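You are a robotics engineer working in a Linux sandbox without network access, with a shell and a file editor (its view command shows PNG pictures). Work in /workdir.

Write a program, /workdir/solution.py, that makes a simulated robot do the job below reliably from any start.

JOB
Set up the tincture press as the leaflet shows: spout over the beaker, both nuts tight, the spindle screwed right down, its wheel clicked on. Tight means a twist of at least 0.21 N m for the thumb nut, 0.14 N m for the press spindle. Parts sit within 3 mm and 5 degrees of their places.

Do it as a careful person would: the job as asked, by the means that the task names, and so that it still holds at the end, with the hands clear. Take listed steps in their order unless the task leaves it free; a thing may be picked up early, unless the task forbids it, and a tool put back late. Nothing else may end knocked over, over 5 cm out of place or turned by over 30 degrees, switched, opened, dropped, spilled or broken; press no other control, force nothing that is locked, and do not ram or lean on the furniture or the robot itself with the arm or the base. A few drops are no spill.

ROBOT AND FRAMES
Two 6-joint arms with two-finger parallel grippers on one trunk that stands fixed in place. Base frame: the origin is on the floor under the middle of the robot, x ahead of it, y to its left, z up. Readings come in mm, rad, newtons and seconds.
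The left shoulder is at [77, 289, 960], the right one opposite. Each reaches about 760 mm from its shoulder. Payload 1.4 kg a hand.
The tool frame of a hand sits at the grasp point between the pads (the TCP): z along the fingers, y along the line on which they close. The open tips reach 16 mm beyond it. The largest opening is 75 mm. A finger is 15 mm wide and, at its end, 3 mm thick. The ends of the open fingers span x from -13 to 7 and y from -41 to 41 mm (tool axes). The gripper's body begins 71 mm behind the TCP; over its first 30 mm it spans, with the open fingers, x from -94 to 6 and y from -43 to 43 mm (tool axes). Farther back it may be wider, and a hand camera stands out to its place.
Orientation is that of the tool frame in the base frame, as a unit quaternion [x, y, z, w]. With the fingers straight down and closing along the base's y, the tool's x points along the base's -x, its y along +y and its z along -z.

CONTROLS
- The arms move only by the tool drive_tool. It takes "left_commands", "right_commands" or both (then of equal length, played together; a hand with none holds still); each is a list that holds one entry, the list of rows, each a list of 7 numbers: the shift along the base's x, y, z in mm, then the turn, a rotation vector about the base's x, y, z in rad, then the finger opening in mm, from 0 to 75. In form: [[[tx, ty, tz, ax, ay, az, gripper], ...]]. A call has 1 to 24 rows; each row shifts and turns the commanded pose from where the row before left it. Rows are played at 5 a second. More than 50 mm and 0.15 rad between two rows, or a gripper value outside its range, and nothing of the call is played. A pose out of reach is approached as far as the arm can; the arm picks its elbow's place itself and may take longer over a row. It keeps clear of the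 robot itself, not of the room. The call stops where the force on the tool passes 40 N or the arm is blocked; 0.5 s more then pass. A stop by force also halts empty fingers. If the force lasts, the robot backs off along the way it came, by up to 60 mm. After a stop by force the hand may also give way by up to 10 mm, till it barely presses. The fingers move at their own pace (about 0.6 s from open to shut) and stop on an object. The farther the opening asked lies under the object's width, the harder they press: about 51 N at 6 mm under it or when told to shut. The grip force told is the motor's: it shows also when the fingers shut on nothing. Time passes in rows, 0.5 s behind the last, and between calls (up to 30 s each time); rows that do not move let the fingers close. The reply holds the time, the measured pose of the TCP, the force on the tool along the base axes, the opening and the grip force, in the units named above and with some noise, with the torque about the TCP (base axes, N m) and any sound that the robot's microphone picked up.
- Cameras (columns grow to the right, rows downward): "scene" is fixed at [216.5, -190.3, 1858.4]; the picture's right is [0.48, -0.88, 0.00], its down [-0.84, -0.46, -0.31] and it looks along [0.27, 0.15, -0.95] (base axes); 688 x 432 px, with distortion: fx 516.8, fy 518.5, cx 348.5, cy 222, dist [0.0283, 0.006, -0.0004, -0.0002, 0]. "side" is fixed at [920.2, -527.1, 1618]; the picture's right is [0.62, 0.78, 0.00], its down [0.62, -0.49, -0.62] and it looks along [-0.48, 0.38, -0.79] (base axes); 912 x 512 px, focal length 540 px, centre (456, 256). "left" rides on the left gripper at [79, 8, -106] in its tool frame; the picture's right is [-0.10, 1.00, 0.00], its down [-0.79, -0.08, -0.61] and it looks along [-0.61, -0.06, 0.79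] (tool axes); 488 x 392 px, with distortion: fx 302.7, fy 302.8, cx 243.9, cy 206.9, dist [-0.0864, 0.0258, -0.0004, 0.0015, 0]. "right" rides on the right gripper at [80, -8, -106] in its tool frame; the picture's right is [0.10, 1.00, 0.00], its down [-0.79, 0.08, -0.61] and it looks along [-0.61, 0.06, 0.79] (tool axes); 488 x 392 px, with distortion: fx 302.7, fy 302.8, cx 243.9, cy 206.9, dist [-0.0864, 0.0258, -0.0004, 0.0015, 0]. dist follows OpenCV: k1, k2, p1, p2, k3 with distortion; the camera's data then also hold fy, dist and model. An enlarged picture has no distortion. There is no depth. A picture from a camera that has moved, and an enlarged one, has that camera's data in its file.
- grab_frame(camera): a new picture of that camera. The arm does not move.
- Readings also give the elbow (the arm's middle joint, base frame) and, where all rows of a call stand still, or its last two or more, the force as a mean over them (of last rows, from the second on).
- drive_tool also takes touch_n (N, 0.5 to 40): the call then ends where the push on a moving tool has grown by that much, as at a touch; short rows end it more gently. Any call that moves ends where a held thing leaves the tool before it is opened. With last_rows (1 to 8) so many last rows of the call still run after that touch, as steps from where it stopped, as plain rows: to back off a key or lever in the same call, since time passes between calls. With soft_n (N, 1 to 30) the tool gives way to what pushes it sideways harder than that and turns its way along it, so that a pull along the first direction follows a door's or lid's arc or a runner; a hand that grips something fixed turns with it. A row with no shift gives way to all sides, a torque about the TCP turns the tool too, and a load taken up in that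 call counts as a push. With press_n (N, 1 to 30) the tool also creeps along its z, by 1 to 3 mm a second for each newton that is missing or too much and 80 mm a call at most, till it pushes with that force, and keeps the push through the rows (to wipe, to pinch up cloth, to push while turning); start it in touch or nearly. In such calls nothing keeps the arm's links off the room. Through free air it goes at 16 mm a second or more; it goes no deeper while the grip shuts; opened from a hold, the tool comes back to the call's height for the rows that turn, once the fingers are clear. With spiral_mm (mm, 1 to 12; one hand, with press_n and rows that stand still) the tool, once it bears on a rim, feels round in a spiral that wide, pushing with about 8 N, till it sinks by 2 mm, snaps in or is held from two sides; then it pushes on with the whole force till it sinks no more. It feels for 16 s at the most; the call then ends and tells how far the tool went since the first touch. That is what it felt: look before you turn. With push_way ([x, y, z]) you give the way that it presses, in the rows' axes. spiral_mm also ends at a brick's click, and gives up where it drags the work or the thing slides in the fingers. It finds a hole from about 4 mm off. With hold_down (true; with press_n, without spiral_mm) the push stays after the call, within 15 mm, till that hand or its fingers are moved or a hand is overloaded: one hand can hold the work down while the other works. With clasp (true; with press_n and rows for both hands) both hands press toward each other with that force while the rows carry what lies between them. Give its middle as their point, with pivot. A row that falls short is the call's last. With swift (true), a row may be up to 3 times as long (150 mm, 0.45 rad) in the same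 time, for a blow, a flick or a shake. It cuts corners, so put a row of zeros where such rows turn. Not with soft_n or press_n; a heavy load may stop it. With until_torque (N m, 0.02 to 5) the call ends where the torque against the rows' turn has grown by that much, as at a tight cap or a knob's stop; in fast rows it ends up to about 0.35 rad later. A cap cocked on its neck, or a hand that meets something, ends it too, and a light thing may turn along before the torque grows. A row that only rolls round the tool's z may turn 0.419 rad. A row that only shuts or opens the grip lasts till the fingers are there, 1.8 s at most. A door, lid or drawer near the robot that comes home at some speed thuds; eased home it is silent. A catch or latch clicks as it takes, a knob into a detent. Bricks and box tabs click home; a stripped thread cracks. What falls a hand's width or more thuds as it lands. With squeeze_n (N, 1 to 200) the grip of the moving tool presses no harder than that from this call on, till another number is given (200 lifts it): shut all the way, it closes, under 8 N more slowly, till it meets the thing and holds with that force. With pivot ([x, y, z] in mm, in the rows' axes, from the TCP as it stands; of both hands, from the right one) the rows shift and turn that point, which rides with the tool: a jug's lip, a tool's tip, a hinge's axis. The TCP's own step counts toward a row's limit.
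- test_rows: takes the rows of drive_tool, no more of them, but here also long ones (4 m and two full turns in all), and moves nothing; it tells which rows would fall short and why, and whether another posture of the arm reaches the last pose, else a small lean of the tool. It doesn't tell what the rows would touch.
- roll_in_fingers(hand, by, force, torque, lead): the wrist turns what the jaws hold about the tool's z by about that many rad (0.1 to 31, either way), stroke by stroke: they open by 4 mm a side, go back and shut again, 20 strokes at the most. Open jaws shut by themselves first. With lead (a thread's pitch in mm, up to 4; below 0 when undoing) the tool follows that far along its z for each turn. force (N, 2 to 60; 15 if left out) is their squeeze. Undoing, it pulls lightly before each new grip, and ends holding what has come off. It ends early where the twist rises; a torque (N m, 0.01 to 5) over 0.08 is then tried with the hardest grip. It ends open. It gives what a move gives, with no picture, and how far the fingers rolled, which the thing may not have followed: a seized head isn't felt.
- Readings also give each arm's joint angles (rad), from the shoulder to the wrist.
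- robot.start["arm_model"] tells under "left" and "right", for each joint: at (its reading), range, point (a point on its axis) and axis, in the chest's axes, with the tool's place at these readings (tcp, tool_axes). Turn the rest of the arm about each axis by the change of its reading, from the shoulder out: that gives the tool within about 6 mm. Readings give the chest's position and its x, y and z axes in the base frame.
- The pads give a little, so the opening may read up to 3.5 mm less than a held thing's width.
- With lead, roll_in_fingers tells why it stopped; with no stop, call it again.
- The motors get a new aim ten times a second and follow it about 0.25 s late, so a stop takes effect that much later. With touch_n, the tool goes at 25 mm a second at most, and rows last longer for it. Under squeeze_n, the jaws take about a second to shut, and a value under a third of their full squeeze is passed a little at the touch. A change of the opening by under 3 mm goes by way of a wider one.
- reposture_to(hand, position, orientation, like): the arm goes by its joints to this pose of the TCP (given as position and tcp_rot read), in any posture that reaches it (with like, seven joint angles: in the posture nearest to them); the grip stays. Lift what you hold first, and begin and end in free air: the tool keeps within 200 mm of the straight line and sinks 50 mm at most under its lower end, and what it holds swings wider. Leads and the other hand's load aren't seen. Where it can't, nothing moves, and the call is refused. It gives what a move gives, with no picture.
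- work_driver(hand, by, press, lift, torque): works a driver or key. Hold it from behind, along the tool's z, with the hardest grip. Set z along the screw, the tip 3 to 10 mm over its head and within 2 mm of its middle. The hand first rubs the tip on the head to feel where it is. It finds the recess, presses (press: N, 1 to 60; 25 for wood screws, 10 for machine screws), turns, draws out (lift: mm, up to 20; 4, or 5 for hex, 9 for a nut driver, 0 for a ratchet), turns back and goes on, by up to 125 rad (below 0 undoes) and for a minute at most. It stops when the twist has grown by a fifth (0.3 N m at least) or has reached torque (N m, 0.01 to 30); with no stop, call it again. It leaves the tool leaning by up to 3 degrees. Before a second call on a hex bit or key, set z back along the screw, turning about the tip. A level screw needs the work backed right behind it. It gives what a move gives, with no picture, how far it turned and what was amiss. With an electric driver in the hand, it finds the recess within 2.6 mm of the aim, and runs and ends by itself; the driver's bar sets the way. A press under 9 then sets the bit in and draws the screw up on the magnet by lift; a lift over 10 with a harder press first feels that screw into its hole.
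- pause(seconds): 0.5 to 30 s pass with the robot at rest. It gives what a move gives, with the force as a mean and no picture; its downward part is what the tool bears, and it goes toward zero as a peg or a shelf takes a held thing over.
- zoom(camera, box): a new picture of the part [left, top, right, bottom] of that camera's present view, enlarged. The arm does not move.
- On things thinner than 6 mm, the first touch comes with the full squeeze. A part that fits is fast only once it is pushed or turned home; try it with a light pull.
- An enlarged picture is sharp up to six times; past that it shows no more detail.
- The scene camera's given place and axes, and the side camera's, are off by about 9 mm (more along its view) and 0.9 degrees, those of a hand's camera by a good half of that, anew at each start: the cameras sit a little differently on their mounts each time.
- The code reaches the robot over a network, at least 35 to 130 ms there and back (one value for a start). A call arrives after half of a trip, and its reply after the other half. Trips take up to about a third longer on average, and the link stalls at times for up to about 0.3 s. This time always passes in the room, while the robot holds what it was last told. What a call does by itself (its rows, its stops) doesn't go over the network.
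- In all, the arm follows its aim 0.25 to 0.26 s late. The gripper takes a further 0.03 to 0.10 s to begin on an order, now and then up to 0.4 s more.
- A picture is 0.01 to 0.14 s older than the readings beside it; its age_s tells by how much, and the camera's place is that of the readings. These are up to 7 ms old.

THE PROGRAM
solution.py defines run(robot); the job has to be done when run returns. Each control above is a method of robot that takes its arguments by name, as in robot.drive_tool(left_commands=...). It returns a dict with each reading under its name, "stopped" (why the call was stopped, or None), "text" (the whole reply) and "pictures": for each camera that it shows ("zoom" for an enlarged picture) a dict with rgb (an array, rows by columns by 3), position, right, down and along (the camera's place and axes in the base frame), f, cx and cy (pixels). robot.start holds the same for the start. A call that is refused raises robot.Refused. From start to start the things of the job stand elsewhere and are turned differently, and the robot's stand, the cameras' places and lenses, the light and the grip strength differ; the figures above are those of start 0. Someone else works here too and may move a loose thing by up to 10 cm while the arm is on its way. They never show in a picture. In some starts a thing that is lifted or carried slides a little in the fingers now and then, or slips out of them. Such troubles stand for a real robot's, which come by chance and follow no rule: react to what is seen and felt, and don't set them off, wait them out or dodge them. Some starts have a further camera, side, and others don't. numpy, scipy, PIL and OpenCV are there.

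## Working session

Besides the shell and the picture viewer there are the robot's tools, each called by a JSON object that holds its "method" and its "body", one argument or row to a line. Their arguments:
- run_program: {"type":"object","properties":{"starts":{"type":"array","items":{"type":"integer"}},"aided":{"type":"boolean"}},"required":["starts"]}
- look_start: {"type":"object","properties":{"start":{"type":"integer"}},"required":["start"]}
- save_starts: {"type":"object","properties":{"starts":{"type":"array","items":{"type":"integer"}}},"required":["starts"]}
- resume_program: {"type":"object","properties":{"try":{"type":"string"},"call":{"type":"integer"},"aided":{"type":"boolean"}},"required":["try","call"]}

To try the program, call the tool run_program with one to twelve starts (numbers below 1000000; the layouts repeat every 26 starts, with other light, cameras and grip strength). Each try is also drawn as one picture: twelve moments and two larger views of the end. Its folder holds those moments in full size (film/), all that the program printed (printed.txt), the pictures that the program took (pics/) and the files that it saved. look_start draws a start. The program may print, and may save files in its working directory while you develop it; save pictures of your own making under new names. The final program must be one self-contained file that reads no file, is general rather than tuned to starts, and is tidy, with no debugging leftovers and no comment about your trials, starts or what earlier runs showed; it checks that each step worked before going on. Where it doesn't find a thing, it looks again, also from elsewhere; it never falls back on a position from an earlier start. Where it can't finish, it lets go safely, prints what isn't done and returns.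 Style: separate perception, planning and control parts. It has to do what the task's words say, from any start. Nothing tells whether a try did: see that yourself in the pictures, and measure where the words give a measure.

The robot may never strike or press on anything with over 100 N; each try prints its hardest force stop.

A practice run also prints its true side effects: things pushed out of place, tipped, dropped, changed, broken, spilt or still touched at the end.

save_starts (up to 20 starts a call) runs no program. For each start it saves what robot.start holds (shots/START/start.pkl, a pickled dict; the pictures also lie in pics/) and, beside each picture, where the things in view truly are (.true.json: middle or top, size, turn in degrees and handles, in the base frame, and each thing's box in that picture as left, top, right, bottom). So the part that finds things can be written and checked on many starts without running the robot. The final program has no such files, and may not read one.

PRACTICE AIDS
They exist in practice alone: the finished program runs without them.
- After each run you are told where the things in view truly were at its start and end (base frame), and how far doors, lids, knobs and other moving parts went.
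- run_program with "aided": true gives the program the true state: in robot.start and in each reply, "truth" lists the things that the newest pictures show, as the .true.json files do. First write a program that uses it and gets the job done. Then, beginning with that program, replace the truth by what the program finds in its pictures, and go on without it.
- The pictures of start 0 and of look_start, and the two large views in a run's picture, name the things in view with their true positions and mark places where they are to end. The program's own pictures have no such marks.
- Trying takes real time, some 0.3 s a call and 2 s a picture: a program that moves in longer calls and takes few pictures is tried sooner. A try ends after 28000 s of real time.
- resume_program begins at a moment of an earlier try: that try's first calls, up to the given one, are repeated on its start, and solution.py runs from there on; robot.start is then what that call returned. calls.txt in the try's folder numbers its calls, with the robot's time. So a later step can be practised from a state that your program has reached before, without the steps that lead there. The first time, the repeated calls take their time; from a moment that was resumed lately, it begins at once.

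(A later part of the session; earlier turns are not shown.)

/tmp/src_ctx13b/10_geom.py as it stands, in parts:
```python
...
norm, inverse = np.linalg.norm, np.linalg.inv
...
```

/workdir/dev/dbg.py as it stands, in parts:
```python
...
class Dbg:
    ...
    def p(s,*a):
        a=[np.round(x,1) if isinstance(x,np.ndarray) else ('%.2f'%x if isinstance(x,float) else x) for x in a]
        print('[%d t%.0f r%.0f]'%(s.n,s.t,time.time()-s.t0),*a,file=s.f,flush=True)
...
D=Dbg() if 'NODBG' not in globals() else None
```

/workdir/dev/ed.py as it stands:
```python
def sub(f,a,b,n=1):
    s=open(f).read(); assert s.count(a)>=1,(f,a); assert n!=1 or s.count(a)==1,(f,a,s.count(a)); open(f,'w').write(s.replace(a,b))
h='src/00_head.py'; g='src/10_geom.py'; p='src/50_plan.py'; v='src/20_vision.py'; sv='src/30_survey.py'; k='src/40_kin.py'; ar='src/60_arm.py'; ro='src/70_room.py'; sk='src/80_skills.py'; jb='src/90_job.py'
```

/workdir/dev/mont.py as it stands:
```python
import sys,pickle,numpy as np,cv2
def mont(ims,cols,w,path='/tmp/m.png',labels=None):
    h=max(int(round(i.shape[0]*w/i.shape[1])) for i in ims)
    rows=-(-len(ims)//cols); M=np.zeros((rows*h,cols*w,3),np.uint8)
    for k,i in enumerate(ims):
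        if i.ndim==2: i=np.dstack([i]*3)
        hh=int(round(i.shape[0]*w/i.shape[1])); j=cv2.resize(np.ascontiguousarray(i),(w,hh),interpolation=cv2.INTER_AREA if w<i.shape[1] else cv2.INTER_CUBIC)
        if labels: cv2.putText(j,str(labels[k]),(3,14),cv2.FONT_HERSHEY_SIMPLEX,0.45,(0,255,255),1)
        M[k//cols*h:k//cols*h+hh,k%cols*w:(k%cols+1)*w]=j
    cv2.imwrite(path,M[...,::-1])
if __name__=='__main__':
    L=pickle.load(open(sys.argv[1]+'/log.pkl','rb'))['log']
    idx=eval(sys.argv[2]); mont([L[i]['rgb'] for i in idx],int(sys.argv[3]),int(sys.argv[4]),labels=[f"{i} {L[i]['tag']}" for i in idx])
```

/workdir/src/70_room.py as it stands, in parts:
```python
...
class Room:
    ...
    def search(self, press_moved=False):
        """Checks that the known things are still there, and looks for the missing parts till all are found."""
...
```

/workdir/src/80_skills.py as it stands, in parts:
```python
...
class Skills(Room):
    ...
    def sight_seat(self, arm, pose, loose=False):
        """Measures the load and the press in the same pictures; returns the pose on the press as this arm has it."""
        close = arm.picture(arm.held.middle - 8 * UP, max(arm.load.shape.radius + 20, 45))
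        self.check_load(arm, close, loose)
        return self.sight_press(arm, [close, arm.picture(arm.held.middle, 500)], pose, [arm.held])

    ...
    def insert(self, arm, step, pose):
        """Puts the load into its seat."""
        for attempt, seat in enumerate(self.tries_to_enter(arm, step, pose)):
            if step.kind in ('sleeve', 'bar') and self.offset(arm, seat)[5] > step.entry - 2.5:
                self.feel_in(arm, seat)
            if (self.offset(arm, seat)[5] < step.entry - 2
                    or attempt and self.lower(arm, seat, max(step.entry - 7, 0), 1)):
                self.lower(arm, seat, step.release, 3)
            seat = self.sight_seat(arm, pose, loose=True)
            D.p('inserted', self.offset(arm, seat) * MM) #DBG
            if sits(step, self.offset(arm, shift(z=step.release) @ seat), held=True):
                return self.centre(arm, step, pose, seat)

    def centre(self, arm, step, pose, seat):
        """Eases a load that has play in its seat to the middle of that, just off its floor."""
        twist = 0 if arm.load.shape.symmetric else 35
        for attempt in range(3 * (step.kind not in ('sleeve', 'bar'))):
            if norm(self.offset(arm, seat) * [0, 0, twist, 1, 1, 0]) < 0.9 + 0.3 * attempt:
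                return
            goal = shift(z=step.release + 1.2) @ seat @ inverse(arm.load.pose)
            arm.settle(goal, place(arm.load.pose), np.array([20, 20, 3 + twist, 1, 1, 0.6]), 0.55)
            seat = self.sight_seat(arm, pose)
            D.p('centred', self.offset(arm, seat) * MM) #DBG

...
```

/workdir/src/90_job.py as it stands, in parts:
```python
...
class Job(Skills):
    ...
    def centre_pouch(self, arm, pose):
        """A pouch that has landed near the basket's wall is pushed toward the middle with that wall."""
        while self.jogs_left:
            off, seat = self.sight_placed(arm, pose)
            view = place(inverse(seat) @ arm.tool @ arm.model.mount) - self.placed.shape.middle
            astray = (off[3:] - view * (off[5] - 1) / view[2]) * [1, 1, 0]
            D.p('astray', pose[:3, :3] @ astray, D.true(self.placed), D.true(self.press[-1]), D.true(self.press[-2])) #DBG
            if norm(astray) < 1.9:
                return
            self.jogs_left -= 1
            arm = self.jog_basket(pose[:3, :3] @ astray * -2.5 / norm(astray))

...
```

{"method": "run_program", "body": {
  "starts": [132,144,142,131],
  "aided": true
}}

```text
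start 132: the program ran to its end; ended at 413 s after 205 calls; force stops 0; side effects: none; picture: runs/042_start132/film.png
truly, at the start (base frame, mm): press base middle [484.0, -89.0, 834.0], turned -85.0 degrees; porcelain beaker middle [405.0, 235.0, 769.0], turned -112.0 degrees; little strainer middle [294.0, 145.0, 755.0], turned -79.0 degrees; drip pan middle [561.0, 332.0, 759.0], turned 13.0 degrees; punched basket middle [469.0, 134.0, 776.0], turned 175.0 degrees; herb pouch middle [640.0, 201.0, 767.0], turned -143.0 degrees; wooden ram middle [308.0, -7.0, 757.0], turned -161.0 degrees; spacer sleeve middle [384.0, -216.0, 769.0], turned 140.0 degrees; spacer sleeve middle [605.0, -198.0, 769.0], turned -104.0 degrees; cross bar middle [519.0, -474.0, 758.0], turned 107.0 degrees; thumb nut middle [478.0, -329.0, 756.0], turned 72.0 degrees; thumb nut middle [424.0, -421.0, 756.0], turned 95.0 degrees; press spindle middle [622.0, -543.0, 773.0], turned 0.0 degrees; hand wheel middle [360.0, -512.0, 760.0], turned 176.0 degrees; screw parts board middle [465.0, -395.0, 756.0], turned -90.0 degrees; basket parts board middle [466.0, 233.0, 752.0], turned -89.0 degrees
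truly, at the end (base frame, mm): press base middle [394.0, -89.0, 834.0], turned -43.0 degrees; porcelain beaker middle [405.0, 235.0, 769.0], turned -112.0 degrees; little strainer middle [294.0, 145.0, 755.0], turned -79.0 degrees; drip pan middle [561.0, 332.0, 759.0], turned 13.0 degrees; punched basket middle [469.0, 134.0, 776.0], turned 175.0 degrees; herb pouch middle [640.0, 201.0, 767.0], turned -143.0 degrees; wooden ram middle [381.0, -313.0, 765.0], turned 154.0 degrees; spacer sleeve middle [384.0, -216.0, 769.0], turned 140.0 degrees; spacer sleeve middle [605.0, -198.0, 769.0], turned -104.0 degrees; cross bar middle [519.0, -474.0, 758.0], turned 107.0 degrees; thumb nut middle [478.0, -329.0, 756.0], turned 72.0 degrees; thumb nut middle [424.0, -421.0, 756.0], turned 95.0 degrees; press spindle middle [622.0, -543.0, 773.0], turned 0.0 degrees; hand wheel middle [360.0, -512.0, 760.0], turned 176.0 degrees
Not done: beaker in its ring, strainer on the beaker, pan on the pedestal, basket in the pan, pouch in the basket, ram on the pouch, first sleeve on its post, second sleeve on its post, bar on the posts, first nut tight, second nut tight, spindle screwed down, wheel clicked on
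205 413 574

start 144: the program ran to its end; ended at 321 s after 238 calls; force stops 0; side effects: none; picture: runs/042_start144/film.png
truly, at the start (base frame, mm): press base middle [358.0, 46.0, 834.0], turned -178.0 degrees; porcelain beaker middle [377.0, 254.0, 767.0], turned -121.0 degrees; little strainer middle [530.0, 252.0, 751.0], turned -31.0 degrees; drip pan middle [718.0, 384.0, 751.0], turned 172.0 degrees; punched basket middle [266.0, 464.0, 776.0], turned -102.0 degrees; herb pouch middle [383.0, 485.0, 770.0], turned 7.0 degrees; wooden ram middle [532.0, 345.0, 765.0], turned -155.0 degrees; spacer sleeve middle [309.0, -283.0, 777.0], turned -86.0 degrees; spacer sleeve middle [659.0, -311.0, 769.0], turned -155.0 degrees; cross bar middle [437.0, -116.0, 755.0], turned 2.0 degrees; thumb nut middle [381.0, -221.0, 756.0], turned -82.0 degrees; thumb nut middle [241.0, -270.0, 756.0], turned 178.0 degrees; press spindle middle [475.0, -350.0, 781.0], turned -129.0 degrees; hand wheel middle [322.0, -356.0, 760.0], turned 108.0 degrees; screw parts board middle [400.0, -256.0, 756.0], turned -95.0 degrees; basket parts board middle [410.0, 389.0, 752.0], turned -87.0 degrees
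truly, at the end (base frame, mm): press base middle [358.0, 46.0, 834.0], turned -178.0 degrees; porcelain beaker middle [377.0, 254.0, 767.0], turned -121.0 degrees; little strainer middle [530.0, 252.0, 751.0], turned -31.0 degrees; drip pan middle [358.0, 27.0, 822.0], turned -176.0 degrees; punched basket middle [359.0, 15.0, 848.0], turned -137.0 degrees; herb pouch middle [360.0, 14.0, 842.0], turned 14.0 degrees; wooden ram middle [532.0, 345.0, 765.0], turned -155.0 degrees; spacer sleeve middle [309.0, -283.0, 777.0], turned -86.0 degrees; spacer sleeve middle [659.0, -311.0, 769.0], turned -155.0 degrees; cross bar middle [437.0, -116.0, 755.0], turned 2.0 degrees; thumb nut middle [381.0, -221.0, 756.0], turned -82.0 degrees; thumb nut middle [241.0, -270.0, 756.0], turned 178.0 degrees; press spindle middle [475.0, -350.0, 781.0], turned -129.0 degrees; hand wheel middle [322.0, -356.0, 760.0], turned 108.0 degrees
Not done: beaker in its ring, strainer on the beaker, ram on the pouch, first sleeve on its post, second sleeve on its post, bar on the posts, first nut tight, second nut tight, spindle screwed down, wheel clicked on
238 321 561

start 142: the program ran to its end; ended at 451 s after 337 calls; force stops 0; side effects: none; picture: runs/042_start142/film.png
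truly, at the start (base frame, mm): press base middle [386.0, 67.0, 834.0], turned -27.0 degrees; porcelain beaker middle [558.0, 179.0, 766.0], turned 138.0 degrees; little strainer middle [340.0, -90.0, 751.0], turned 180.0 degrees; drip pan middle [698.0, 337.0, 751.0], turned -57.0 degrees; punched basket middle [382.0, 429.0, 776.0], turned 177.0 degrees; herb pouch middle [463.0, 516.0, 762.0], turned -34.0 degrees; wooden ram middle [428.0, 228.0, 765.0], turned -137.0 degrees; spacer sleeve middle [340.0, -211.0, 777.0], turned -177.0 degrees; spacer sleeve middle [456.0, -105.0, 769.0], turned -9.0 degrees; cross bar middle [717.0, -360.0, 750.0], turned -88.0 degrees; thumb nut middle [512.0, -217.0, 756.0], turned -100.0 degrees; thumb nut middle [400.0, -275.0, 756.0], turned 103.0 degrees; press spindle middle [564.0, -386.0, 781.0], turned -132.0 degrees; hand wheel middle [313.0, -391.0, 760.0], turned -146.0 degrees; screw parts board middle [450.0, -288.0, 756.0], turned -87.0 degrees; basket parts board middle [465.0, 315.0, 752.0], turned -90.0 degrees
truly, at the end (base frame, mm): press base middle [386.0, 67.0, 834.0], turned -27.0 degrees; porcelain beaker middle [558.0, 179.0, 766.0], turned 138.0 degrees; little strainer middle [340.0, -90.0, 751.0], turned 180.0 degrees; drip pan middle [394.0, 85.0, 822.0], turned -28.0 degrees; punched basket middle [400.0, 95.0, 848.0], turned 117.0 degrees; herb pouch middle [399.0, 95.0, 842.0], turned -34.0 degrees; wooden ram middle [428.0, 228.0, 765.0], turned -137.0 degrees; spacer sleeve middle [340.0, -211.0, 777.0], turned -177.0 degrees; spacer sleeve middle [456.0, -105.0, 769.0], turned -9.0 degrees; cross bar middle [717.0, -360.0, 750.0], turned -88.0 degrees; thumb nut middle [512.0, -217.0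, 756.0], turned -100.0 degrees; thumb nut middle [400.0, -275.0, 756.0], turned 103.0 degrees; press spindle middle [564.0, -386.0, 781.0], turned -132.0 degrees; hand wheel middle [313.0, -391.0, 760.0], turned -146.0 degrees
Not done: beaker in its ring, strainer on the beaker, ram on the pouch, first sleeve on its post, second sleeve on its post, bar on the posts, first nut tight, second nut tight, spindle screwed down, wheel clicked on
337 451 799

start 131: the program ran to its end; ended at 274 s after 180 calls; force stops 0; side effects: none; picture: runs/042_start131/film.png
truly, at the start (base frame, mm): press base middle [314.0, 43.0, 834.0], turned -83.0 degrees; porcelain beaker middle [360.0, 198.0, 769.0], turned -25.0 degrees; little strainer middle [293.0, -99.0, 751.0], turned -165.0 degrees; drip pan middle [497.0, 83.0, 751.0], turned -68.0 degrees; punched basket middle [300.0, 411.0, 776.0], turned -38.0 degrees; herb pouch middle [661.0, 271.0, 762.0], turned 147.0 degrees; wooden ram middle [440.0, 228.0, 765.0], turned -147.0 degrees; spacer sleeve middle [525.0, -300.0, 777.0], turned 72.0 degrees; spacer sleeve middle [454.0, -437.0, 769.0], turned 147.0 degrees; cross bar middle [468.0, -112.0, 750.0], turned -2.0 degrees; thumb nut middle [266.0, -217.0, 756.0], turned -41.0 degrees; thumb nut middle [368.0, -283.0, 756.0], turned 99.0 degrees; press spindle middle [547.0, -416.0, 781.0], turned 165.0 degrees; hand wheel middle [257.0, -351.0, 760.0], turned -80.0 degrees; basket parts board middle [421.0, 321.0, 752.0], turned -90.0 degrees; screw parts board middle [411.0, -290.0, 756.0], turned -91.0 degrees
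truly, at the end (base frame, mm): press base middle [314.0, 43.0, 834.0], turned -83.0 degrees; porcelain beaker middle [360.0, 198.0, 769.0], turned -25.0 degrees; little strainer middle [293.0, -99.0, 751.0], turned -165.0 degrees; drip pan middle [333.0, 44.0, 822.0], turned -84.0 degrees; punched basket middle [345.0, 45.0, 848.0], turned -151.0 degrees; herb pouch middle [346.0, 43.0, 842.0], turned 109.0 degrees; wooden ram middle [440.0, 228.0, 765.0], turned -147.0 degrees; spacer sleeve middle [525.0, -300.0, 777.0], turned 72.0 degrees; spacer sleeve middle [454.0, -437.0, 769.0], turned 147.0 degrees; cross bar middle [468.0, -112.0, 750.0], turned -2.0 degrees; thumb nut middle [266.0, -217.0, 756.0], turned -41.0 degrees; thumb nut middle [368.0, -283.0, 756.0], turned 99.0 degrees; press spindle middle [547.0, -416.0, 781.0], turned 165.0 degrees; hand wheel middle [257.0, -351.0, 760.0], turned -80.0 degrees
Not done: beaker in its ring, strainer on the beaker, ram on the pouch, first sleeve on its post, second sleeve on its post, bar on the posts, first nut tight, second nut tight, spindle screwed down, wheel clicked on
180 274 450
```

```bash
cd /workdir && for s in 144 142 131; do echo "== $s"; awk '/take pouch/{f=1} f{print} /DONE pouch/{f=0}' runs/042_start$s/log.txt | grep -a -E "take pouch|inserted|centred|placed|astray|SETBACK" | cut -d']' -f2- | sed 's/  */ /g' | cut -c1-200; done; grep -a -E "\] drag|TROUBLE|SETBACK|check press" runs/042_start132/log.txt | sed 's/  */ /g' | cut -c1-150; N=$(grep -a "placed" runs/042_start131/log.txt | tail -1 | sed 's/.*#//'); python3 dev/ld.py 042_start131 "$((N-2)),$((N-1)),$N" 3 520
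```

```text
== 144
 take pouch left cost 0.88 tilt -0.00 open 65 back [ 0. 0. 45.]
 inserted [ 3.7 -0.7 7.6 -0.7 0.1 34.7]
 centred [ 19.9 -16.4 137.2 -1.4 0.2 36.6]
 centred [ 11.1 -5.7 170.6 -1.4 1. 36.2]
 centred [ 21. 1.3 273.6 -1.7 -0.4 35.2]
 placed 0.51 [ 37.3 -20.8 -1.7 2. -0.4 2.5] TRUE [362, 14, 842] [820, 864] y10 t0 #59
 placed 0.52 [ 51.1 -29.3 -3.3 2.5 0.1 2.4] TRUE [362, 14, 842] [820, 864] y10 t0 #62
 astray [ 3. -0.2 0. ] TRUE [362, 14, 842] [820, 864] y10 t0 TRUE [361, 15, 848] [820, 876] y-144 t0 TRUE [359, 28, 822] [810, 833] y-178 t0
 centred [22.3 18.4 96.9 1.4 -0.2 0.5]
 centred [ 28.3 19.6 131.4 1.1 -0.3 0.5]
 centred [20.2 14.3 92.6 -0.2 0.1 0.4]
 placed 0.56 [ 29.4 -42.4 -4.9 2.1 -0. 1.7] TRUE [360, 14, 842] [820, 864] y13 t0 #81
 astray [ 2.4 -0.4 0. ] TRUE [360, 14, 842] [820, 864] y13 t0 TRUE [359, 15, 848] [820, 876] y-139 t0 TRUE [358, 27, 822] [810, 833] y-176 t0
 centred [ 9.3 10.1 57.1 1.1 -0.4 -0.1]
 centred [ 2.8 5.4 21. -0.3 0.3 -0.3]
== 142
 take pouch left cost 0.96 tilt -0.00 open 65 back [ 0. 0. 45.]
 inserted [ 8.7 -228.5 3.2 5.4 0.1 32.2]
 inserted [-7.6 -0.9 -1.7 -3.4 -1. 44.7]
 inserted [ 2.3 1.2 -3.9 -3.7 -0.8 43.3]
 inserted [ 20.6 134.8 -3.7 -6. -1.3 45.6]
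 inserted [12.8 3.7 5.5 -3. 0.2 36.1]
 centred [ 0.7 1.2 10.1 0.7 0.3 35.4]
 placed 0.48 [-25.4 -12.5 5.2 -2.8 -2.4 1.7] TRUE [396, 91, 842] [820, 864] y-31 t0 #80
 placed 0.52 [-45.3 -7.8 3.3 -3.2 -3.1 2. ] TRUE [396, 91, 842] [820, 864] y-31 t0 #83
 astray [-2.7 -3.3 0. ] TRUE [396, 91, 842] [820, 864] y-31 t0 TRUE [399, 93, 848] [820, 876] y127 t0 TRUE [394, 83, 822] [810, 833] y-27 t0
 centred [ 7.1 1.5 -84.4 -0.4 -1.4 -0.1]
 centred [ 5.2 -4.9 -156.9 -0.2 -0.9 -0.1]
 centred [ 7.6 -2.7 -152.6 -1.1 0.3 -0.3]
 placed 0.50 [-33.9 -14.7 4.1 -0.6 -1.5 2.7] TRUE [399, 94, 842] [820, 864] y-34 t0 #102
 astray [ 0. -2. 0.] TRUE [399, 94, 842] [820, 864] y-34 t0 TRUE [399, 95, 848] [820, 876] y118 t0 TRUE [394, 84, 822] [810, 833] y-27 t0
 centred [ 1.6 3.7 -51.5 0.1 -0.7 -0.4]
 centred [ -0.1 -10. -35.4 0.1 0.1 0.3]
== 131
 take pouch left cost 5.32 tilt -30.00 open 65 back [ 0. 0. 45.]
 inserted [-1.7 14.9 2.3 -3.3 0.4 31.9]
 centred [-0.2 -7.4 1.4 -2. 0.2 35.6]
 centred [ -2.4 -13.3 6. -2. 0.1 36.5]
 centred [ 5.5 -25.9 -3.7 -2.3 0.8 35.2]
 placed 0.55 [ 5.4 -7.3 -0.3 0.7 -0.5 1.6] TRUE [346, 43, 842] [820, 864] y109 t0 #59
 placed 0.57 [ 8.8 -0.9 -0.3 0.7 -0.3 2. ] TRUE [346, 43, 842] [820, 864] y109 t0 #62
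 astray [ 1. -1.3 0. ] TRUE [346, 43, 842] [820, 864] y109 t0 TRUE [345, 45, 848] [820, 876] y-151 t0 TRUE [333, 44, 822] [810, 833] y-84 t0
[86 t166 r271] drag left [-140. 0. 0.] from [480.9 -82.3 740. ] -83.71 to [392.6 -80.8 740. ] -42.41
[94 t185 r295] dragged [ 2.8 15.7 4.6] [ 15.4 -5.9 -12.8] [-20. 0. 7.]
[111 t195 r322] check press 0.65 [ 0.3 -0. 108. 6.6 11.6 -0.2] #19
[127 t254 r378] drag left [-34.6 -20. 0. ] from [407.2 -60.5 740. ] -37.04 to [385.3 -72. 740. ] -25.01
[134 t269 r396] dragged [ 2.1 11.8 0.5] [12.9 -0.2 -9.1] [-17.3 -10. 7. ]
[151 t281 r419] check press 0.66 [-0.1 0. 17.6 4.9 4.5 -0. ] #25
[165 t327 r473] drag right [-10.4 -38.6 0. ] from [391.1 -59.2 740. ] -26.89 to [382.7 -82.7 740. ] -38.80
[171 t345 r493] dragged [ 7.1 -6.9 -1.4] [12.6 7.6 -7. ] [ -5.2 -19.3 7. ]
[188 t355 r518] check press 0.63 [ 0.6 -0. -25.5 -3.6 2.5 -0.1] #31
```

View /tmp/m.png

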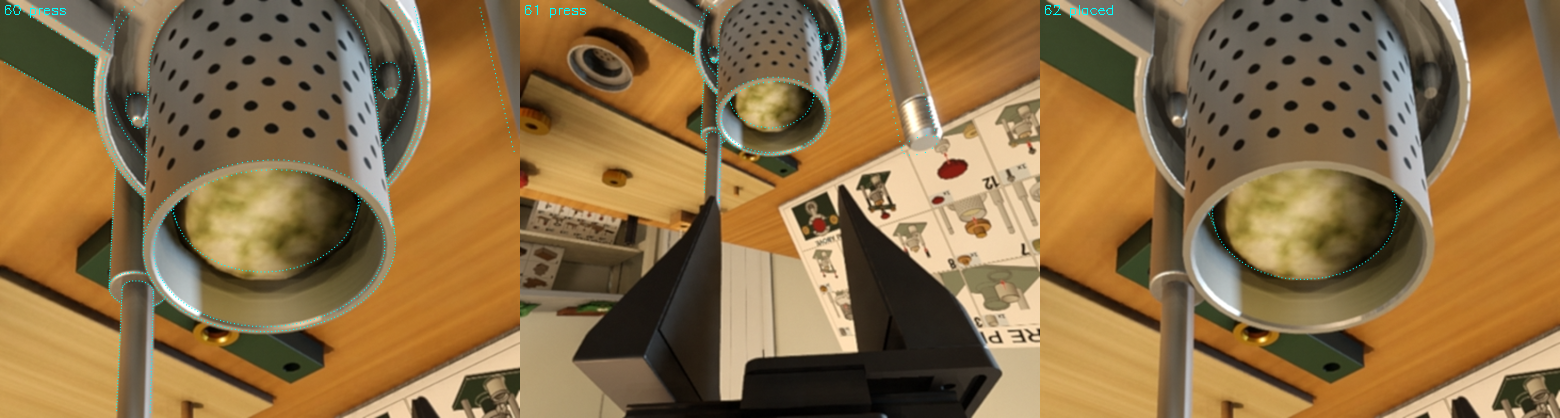

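```bash
cd /workdir && awk '/take pouch/{f=1} f{print} /astray/{f=0}' runs/042_start142/log.txt | grep -a -v -E "settle|rest " | cut -d']' -f2- | sed 's/  */ /g' | cut -c1-150 | head -48; python3 dev/ld.py 042_start142 "$(awk '/take pouch/{f=1} f{print} /astray/{f=0}' runs/042_start142/log.txt | grep -a -E "load |inspect" | head -6 | sed 's/.*#//' | tr '\n' ',')" 3 420
```

```text
 take pouch left cost 0.96 tilt -0.00 open 65 back [ 0. 0. 45.]
 inspect pouch 0.51 shift [-1.7 2.5 1.8] at [461.6 514. 763.8] lean 0.23 TRUE [463, 516, 762] [740, 784] y-34 t0 #43
 between 0.51 [ 0.5 -6.7 -0. -0.1 0.1 -0.3]
 width 46.40 47
 load 0.43 [-3.3 0.3 -0. -0.1 0.2 -2.2] w 46.40 #44
 bring 4.79 0.00
 load 0.49 [-1.3 -2.5 -0. 0.1 -0.1 -0.2] w 46.40 #45
 press 0.56 1 drift [-4.7 -3.6 -4.8 0.6 -0.9 -0.7] ['#46', '#47']
 hover [ 12.7 -26.4 117.2 0.4 0. 58.6]
 entered [ 27.2 -5.3 117.2 -2.2 1.7 48.2]
 lowered [ 5.9 6.4 0.9 -1.9 0.1 31.1] [-2. 1.5 -0.4]
 load 0.47 [ -5. -231.9 -2.3 1.4 0.2 0.6] w 46.40 #48
 press 0.52 1 drift [-2.2 -0.7 -4.7 -0. -0.4 -1. ] ['#49', '#50']
 inserted [ 8.7 -228.5 3.2 5.4 0.1 32.2]
 load 0.42 [22.7 58.6 5.2 2. 0.5 1.1] w 46.40 #51
 press 0.55 1 drift [-3.8 -1.5 -1.4 -0.7 -0.6 -0.5] ['#52', '#53']
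 hover [ 1.3 -40. 71.5 -0.3 -1. 60.2]
 entered [ 15.5 -17. 71.6 -3.1 0.7 49.3]
 lowered [-8.9 -3.7 -0.2 -1.6 -1.2 43.3] [-4. 2.2 2.3]
 wiggled [-7.5 -4.3 -5.1 -1.6 -0.3 43.8]
 lowered [-9.5 -8.2 -4. -1.2 -0.5 42.7] [ 3.8 -3.1 6.2]
 wiggled [-8. -5.2 -4. -2.7 0.3 42.3]
 lowered [-8.7 -5.4 -3.8 -2.3 -0.1 42.2] [-3.3 1.5 2.6]
 wiggled [-5.1 0.3 -3.8 -2.8 0.3 42.7]
 lowered [-6.7 -2.5 -3.8 -2.2 -0. 42.8] [ 0.7 -0.3 4.8]
 load 0.45 [ 0.5 3. 0.1 0. 0. -0.2] w 46.40 #54
 press 0.50 1 drift [-3.4 -0.2 -3.4 0.3 0.4 -2.3] ['#55', '#56']
 inserted [-7.6 -0.9 -1.7 -3.4 -1. 44.7]
 load 0.43 [ 0.1 2.5 0. -0.3 -0. 0.4] w 46.40 #57
 press 0.51 1 drift [-1.6 1.4 -3.5 -1. 0.2 -1. ] ['#58', '#59']
 hover [ 3.7 -19.8 146.6 0.5 -0.6 59.3]
 entered [ 21.8 7.4 146.6 -3.2 1.6 47.8]
 lowered [ -0.2 -11. 1.1 -1.1 -0. 43.3] [-3.7 2.7 3. ]
 wiggled [-10.9 -3.6 0.4 -1.6 -0.8 43.8]
 lowered [-10.5 -2.9 0.4 -1.6 -0.9 43.1] [ 2.8 -1.3 6.4]
 wiggled [-2.5 1.6 -1. -2.4 0.8 43.1]
 lowered [-3.9 -0.8 -1.3 -1.8 0.5 42.9] [ 6.2 -3.3 6.9]
 wiggled [-1.8 1.7 -1.3 -2.6 1.1 43. ]
 lowered [-2.9 -0.7 -5.6 -3.4 -0.9 42.6] [0.7 0.3 4.5]
 load 0.43 [-0.7 2.7 -0.1 0. -0. -0.1] w 46.40 #60
 press 0.48 4 drift [-6.1 2.3 -5.2 -0.9 -0.1 -1.6] ['#61', '#62']
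 inserted [ 2.3 1.2 -3.9 -3.7 -0.8 43.3]
 load 0.46 [ 0. 1.7 0. -0.1 -0. -0.1] w 46.40 #63
 press 0.50 4 drift [-2.4 2.3 -5.3 -1.7 -0.7 -0.6] ['#64', '#65']
 hover [ 11.2 -24.7 76. -0.9 -0. 59.6]
 entered [24. -4.4 77.4 -3.6 1.3 50.2]
 lowered [ 1.7 -5.8 2.4 -1.8 1.2 42.5] [0.2 0.6 3.5]
 wiggled [-6.4 1.6 3.2 -2.7 -0.1 42.9]
```

View /tmp/m.png

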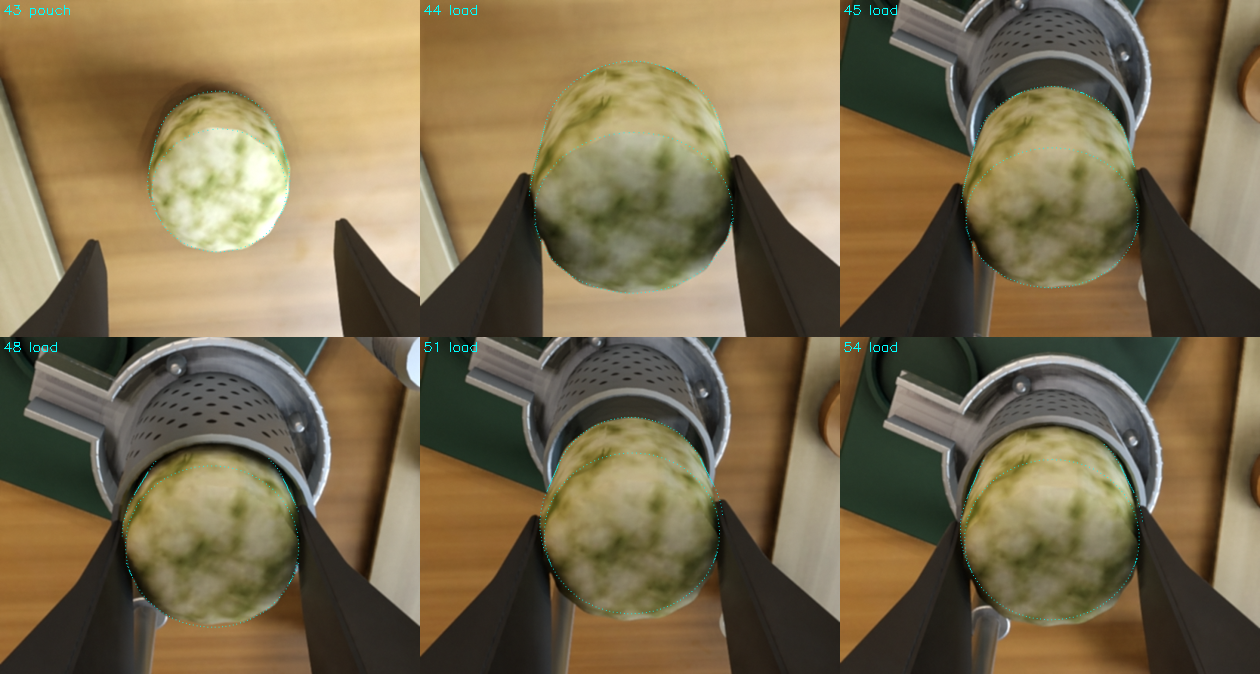

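```bash
cd /workdir && cat > /tmp/t.py <<'EOF'
import glob,re
for f in sorted(glob.glob('/workdir/runs/03[478]*/log.txt')+glob.glob('/workdir/runs/04*/log.txt')):
    L=[l for l in open(f,errors='ignore') if not re.search(r'\] +(settle|rest|press|reset)',l)]; kind=''; out=[]
    for i,l in enumerate(L):
        m=re.search(r'\] take (\w+)',l)
        if m: kind=m[1]
        m=re.search(r'\] load (\S+) \[(.*?)\]',l)
        if m:
            v=[float(x) for x in m[2].split()]
            if abs(v[1])>70: out.append('%s %s %d>%s'%(kind,m[1],v[1],L[i+1].split(']')[1].split()[0][:4]))
    if out: print(f.split('/')[-2][4:],'; '.join(out))
EOF
python3 /tmp/t.py | cut -c1-330; cat > /tmp/e5.py <<'EOF'
exec(open('/workdir/dev/ed.py').read())
sub(sk,'''            seat = self.sight_seat(arm, pose, loose=True)
            D.p('inserted\'''','''            seat = self.sight_seat(arm, pose, loose=step.kind != 'pouch')
            D.p('inserted\'''')
sub(sk,'''np.array([20, 20, 3 + twist, 1, 1, 0.6])''','''np.array([20, 20, 9 + twist, 1, 1, 0.6])''')
sub(jb,'''norm(astray) < 1.9''','''norm(astray) < 1.5''')
EOF
python3 /tmp/e5.py
```

```text
start17 sleeve 0.76 200>inse; sleeve 0.73 143>inse; sleeve 0.71 168>inse
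start18 beaker 0.35 -272>brin
start19 pan 0.39 -76>hove
start20 sleeve 0.70 92>down
start21 bar 0.67 73>inse
start24 sleeve 0.71 104>inse; sleeve 0.76 138>inse; sleeve 0.78 162>inse
start104 sleeve 0.82 90>inse
start109 basket 0.39 -240>load
start117 sleeve 0.64 -429>inse
start140 nut 0.57 89>down
start141 sleeve 0.77 120>inse; sleeve 0.76 102>inse; sleeve 0.78 104>inse; sleeve 0.83 145>inse; sleeve 0.79 75>inse
start132 beaker 0.90 76>CHEC
start137 sleeve 0.58 -450>inse; sleeve 0.52 -120>inse
start142 pouch 0.47 -231>inse; pouch 0.52 135>inse
```

```bash
cd /workdir && grep -a -v -E "settle|rest |reset" runs/041_start137/log.txt | grep -a -B9 -A26 -E "load 0.58 .*-450" | cut -d']' -f2- | sed 's/  */ /g' | cut -c1-130; N=$(grep -a -E "load 0.58 .*-450" runs/041_start137/log.txt | sed 's/.*#//'); python3 dev/ld.py 041_start137 "$((N-3)),$N,$((N+3))" 3 440
```

```text
 hover [-13.4 -8. -1.3 0.6 -0.9 89.6]
 entered [18.4 8. -1.7 -0.1 -0. 79.3]
 lowered [ 0.5 9. 1.9 -1. -0.4 2.6] [0.4 2.2 7.1]
 wiggled [-10.9 5.5 3.8 -0.7 -0.5 2.9]
 lowered [-10.2 4.9 4.6 -0.5 -0.6 2.4] [-2.4 2.3 5.8]
 wiggled [-8.7 5.7 1.8 -0.4 -0.8 2.7]
 lowered [-7.7 7. 1.8 -0.6 -0.7 2.4] [-1. 2.2 7.7]
 wiggled [-10.2 7.8 -1.2 -0.7 -0.7 2.5]
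 lowered [-8.2 8.8 2.5 -0.8 -0.6 2.1] [-1.2 3.5 6. ]
 load 0.58 [ -23.6 -450.8 -10.7 -6.3 0.6 -3.7] w 18.00 #138
 press 0.53 1 drift [-1.4 -0.3 0.8 -0.4 -0.3 -0.4] ['#139', '#140']
 inserted [ 235.6 -367.7 0.9 19.5 12.5 9.8]
 load 0.52 [-3.2 1.4 -2.6 -0.7 -0. 0.9] w 18.00 #141
 press 0.57 1 drift [-4.1 3.3 -2.4 -0.6 -0.5 -0.4] ['#142', '#143']
 hover [-5.8 -7.9 -0.7 -0. -0.2 88.3]
 entered [23.2 13. -1. -1.2 1.3 79.5]
 lowered [-44. 76.7 -3.1 -12.6 -6.9 11.3] [ 3. -3.2 3.1]
 wiggled [-22.7 41.8 -12.9 -11.2 -4.9 11. ]
 lowered [-23.3 48.6 -12.5 -12.3 -5. 5.3] [ 3.6 -4.2 3. ]
 wiggled [-17.4 44.8 -13.5 -12. -3.8 5. ]
 lowered [-20.9 43.9 -13.6 -11.8 -4.4 4.4] [ 4.3 -3.5 1. ]
 wiggled [-18.1 46.2 -13.6 -12.1 -4.1 3.4]
 lowered [-20.3 44.8 -15.1 -12. -4.1 3.3] [ 5.8 -2.1 -0.9]
 load 0.52 [ 8.6 -120.7 5.5 0.2 -0. 0.8] w 17.90 #144
 press 0.44 4 drift [ 2.5 -0.3 5.5 2.1 1.1 0.4] ['#145', '#146']
 inserted [ 23.8 -61.6 -19.3 -10.5 -3.8 3.3]
 load 0.59 [-1.9 37.2 -2.5 -0.7 0.1 0.7] w 17.90 #147
 press 0.41 4 drift [ 0.8 2.7 8.2 -0.2 0.1 -0.8] ['#148', '#149']
 hover [-10.6 -8.7 -4.5 -1.3 0.2 88.8]
 entered [18.6 15.4 -4.8 -2.7 1.5 80. ]
 lowered [-54.9 89.4 1.5 -14.7 -7.5 14.8] [ 2.8 -2.7 3.4]
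 wiggled [-19.3 48.7 -18. -13.4 -4.2 14.9]
 lowered [-26.7 55.1 -12. -14.4 -5.4 8.6] [ 4.1 -3.1 2.5]
 wiggled [-20.3 47.2 -13.3 -13.5 -4.4 9.5]
 lowered [-32. 49.3 -18.2 -14.3 -5.2 7.8] [ 4.3 -4. 3.1]
 wiggled [-21.9 49. -15.3 -13.8 -4.4 8.7]
```

View /tmp/m.png

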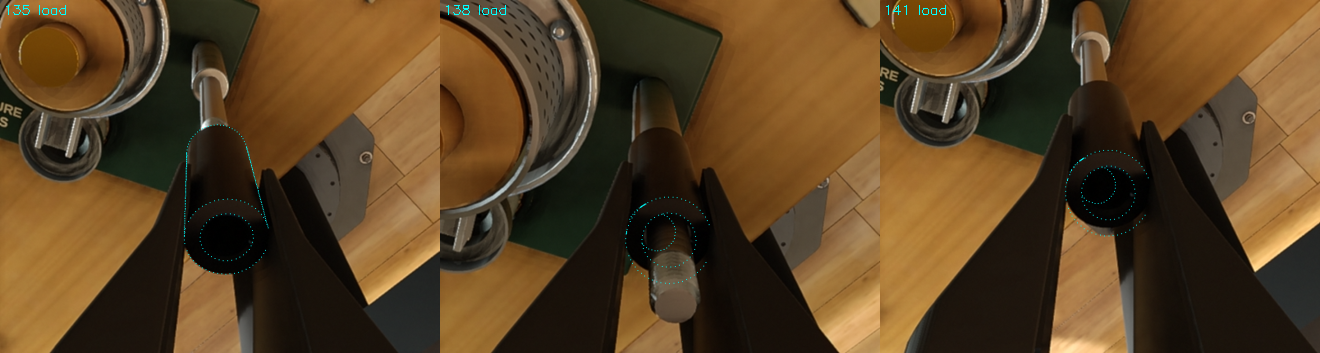

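```bash
cd /workdir && grep -n "loose" src/*.py
```

```text
src/20_vision.py:264:    """(score, thing) of a loose part within reach of its supposed place among the things."""
src/20_vision.py:292:    """(score, thing) of a loose part in a flat view, where only its size tells how far away it is."""
src/20_vision.py:325:def locate_held(picture, part, tool, hiders=(), loose=False):
src/20_vision.py:326:    """Pose of a part between the fingers, and how well it fits; a loose one may have swung far round the pads."""
src/20_vision.py:328:    best, swings = (part.pose, 0.0), (0.0, -0.2, 0.2, -0.45, 0.45) if loose else (0.0,)
src/70_room.py:39:    def loose(self):
src/70_room.py:126:                self.move_camera(camera, picture, align_camera(picture, self.others(*self.loose)))
src/70_room.py:210:        for part in self.loose:
src/80_skills.py:27:        """Measures a loose part from close by; one that is not there is forgotten."""
src/80_skills.py:79:        self.check_load(arm, self.close_up(arm, arm.held), loose=pick.grip.cost > 6)
src/80_skills.py:86:    def check_load(self, arm, picture, loose=False):
src/80_skills.py:88:        pose, score = locate_held(picture, arm.held, arm.tool, self.press[1:], loose)
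src/80_skills.py:89:        if score < 0.3 and not loose:
src/80_skills.py:90:            return self.check_load(arm, picture, loose=True)
src/80_skills.py:160:    def sight_seat(self, arm, pose, loose=False):
src/80_skills.py:163:        self.check_load(arm, close, loose)
src/80_skills.py:222:            seat = self.sight_seat(arm, pose, loose=attempt > 0)
src/80_skills.py:236:            seat = self.sight_seat(arm, pose, loose=step.kind != 'pouch')
src/80_skills.py:293:            off = self.offset(arm, self.sight_seat(arm, pose, loose=True))
src/90_job.py:51:            self.seat_in_doubt = not any(part.kind == step.kind for part in self.loose)
src/90_job.py:76:        self.check_load(arm, self.close_up(arm, arm.held), loose=True)
src/90_job.py:91:            pull = plan_pull(self.models, self.base, self.obstacles(), self.loose, self.failed_pulls)
src/90_job.py:106:        if not any(part.kind == step.kind for part in self.loose):
src/90_job.py:108:        return min((part for part in self.loose if part.kind == step.kind),
src/90_job.py:128:        """Moves away the loose part nearest to a point where the hand has no room."""
src/90_job.py:129:        near = [other for other in self.loose if other is not part and norm((other.middle - point)[:2]) < 150]
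```

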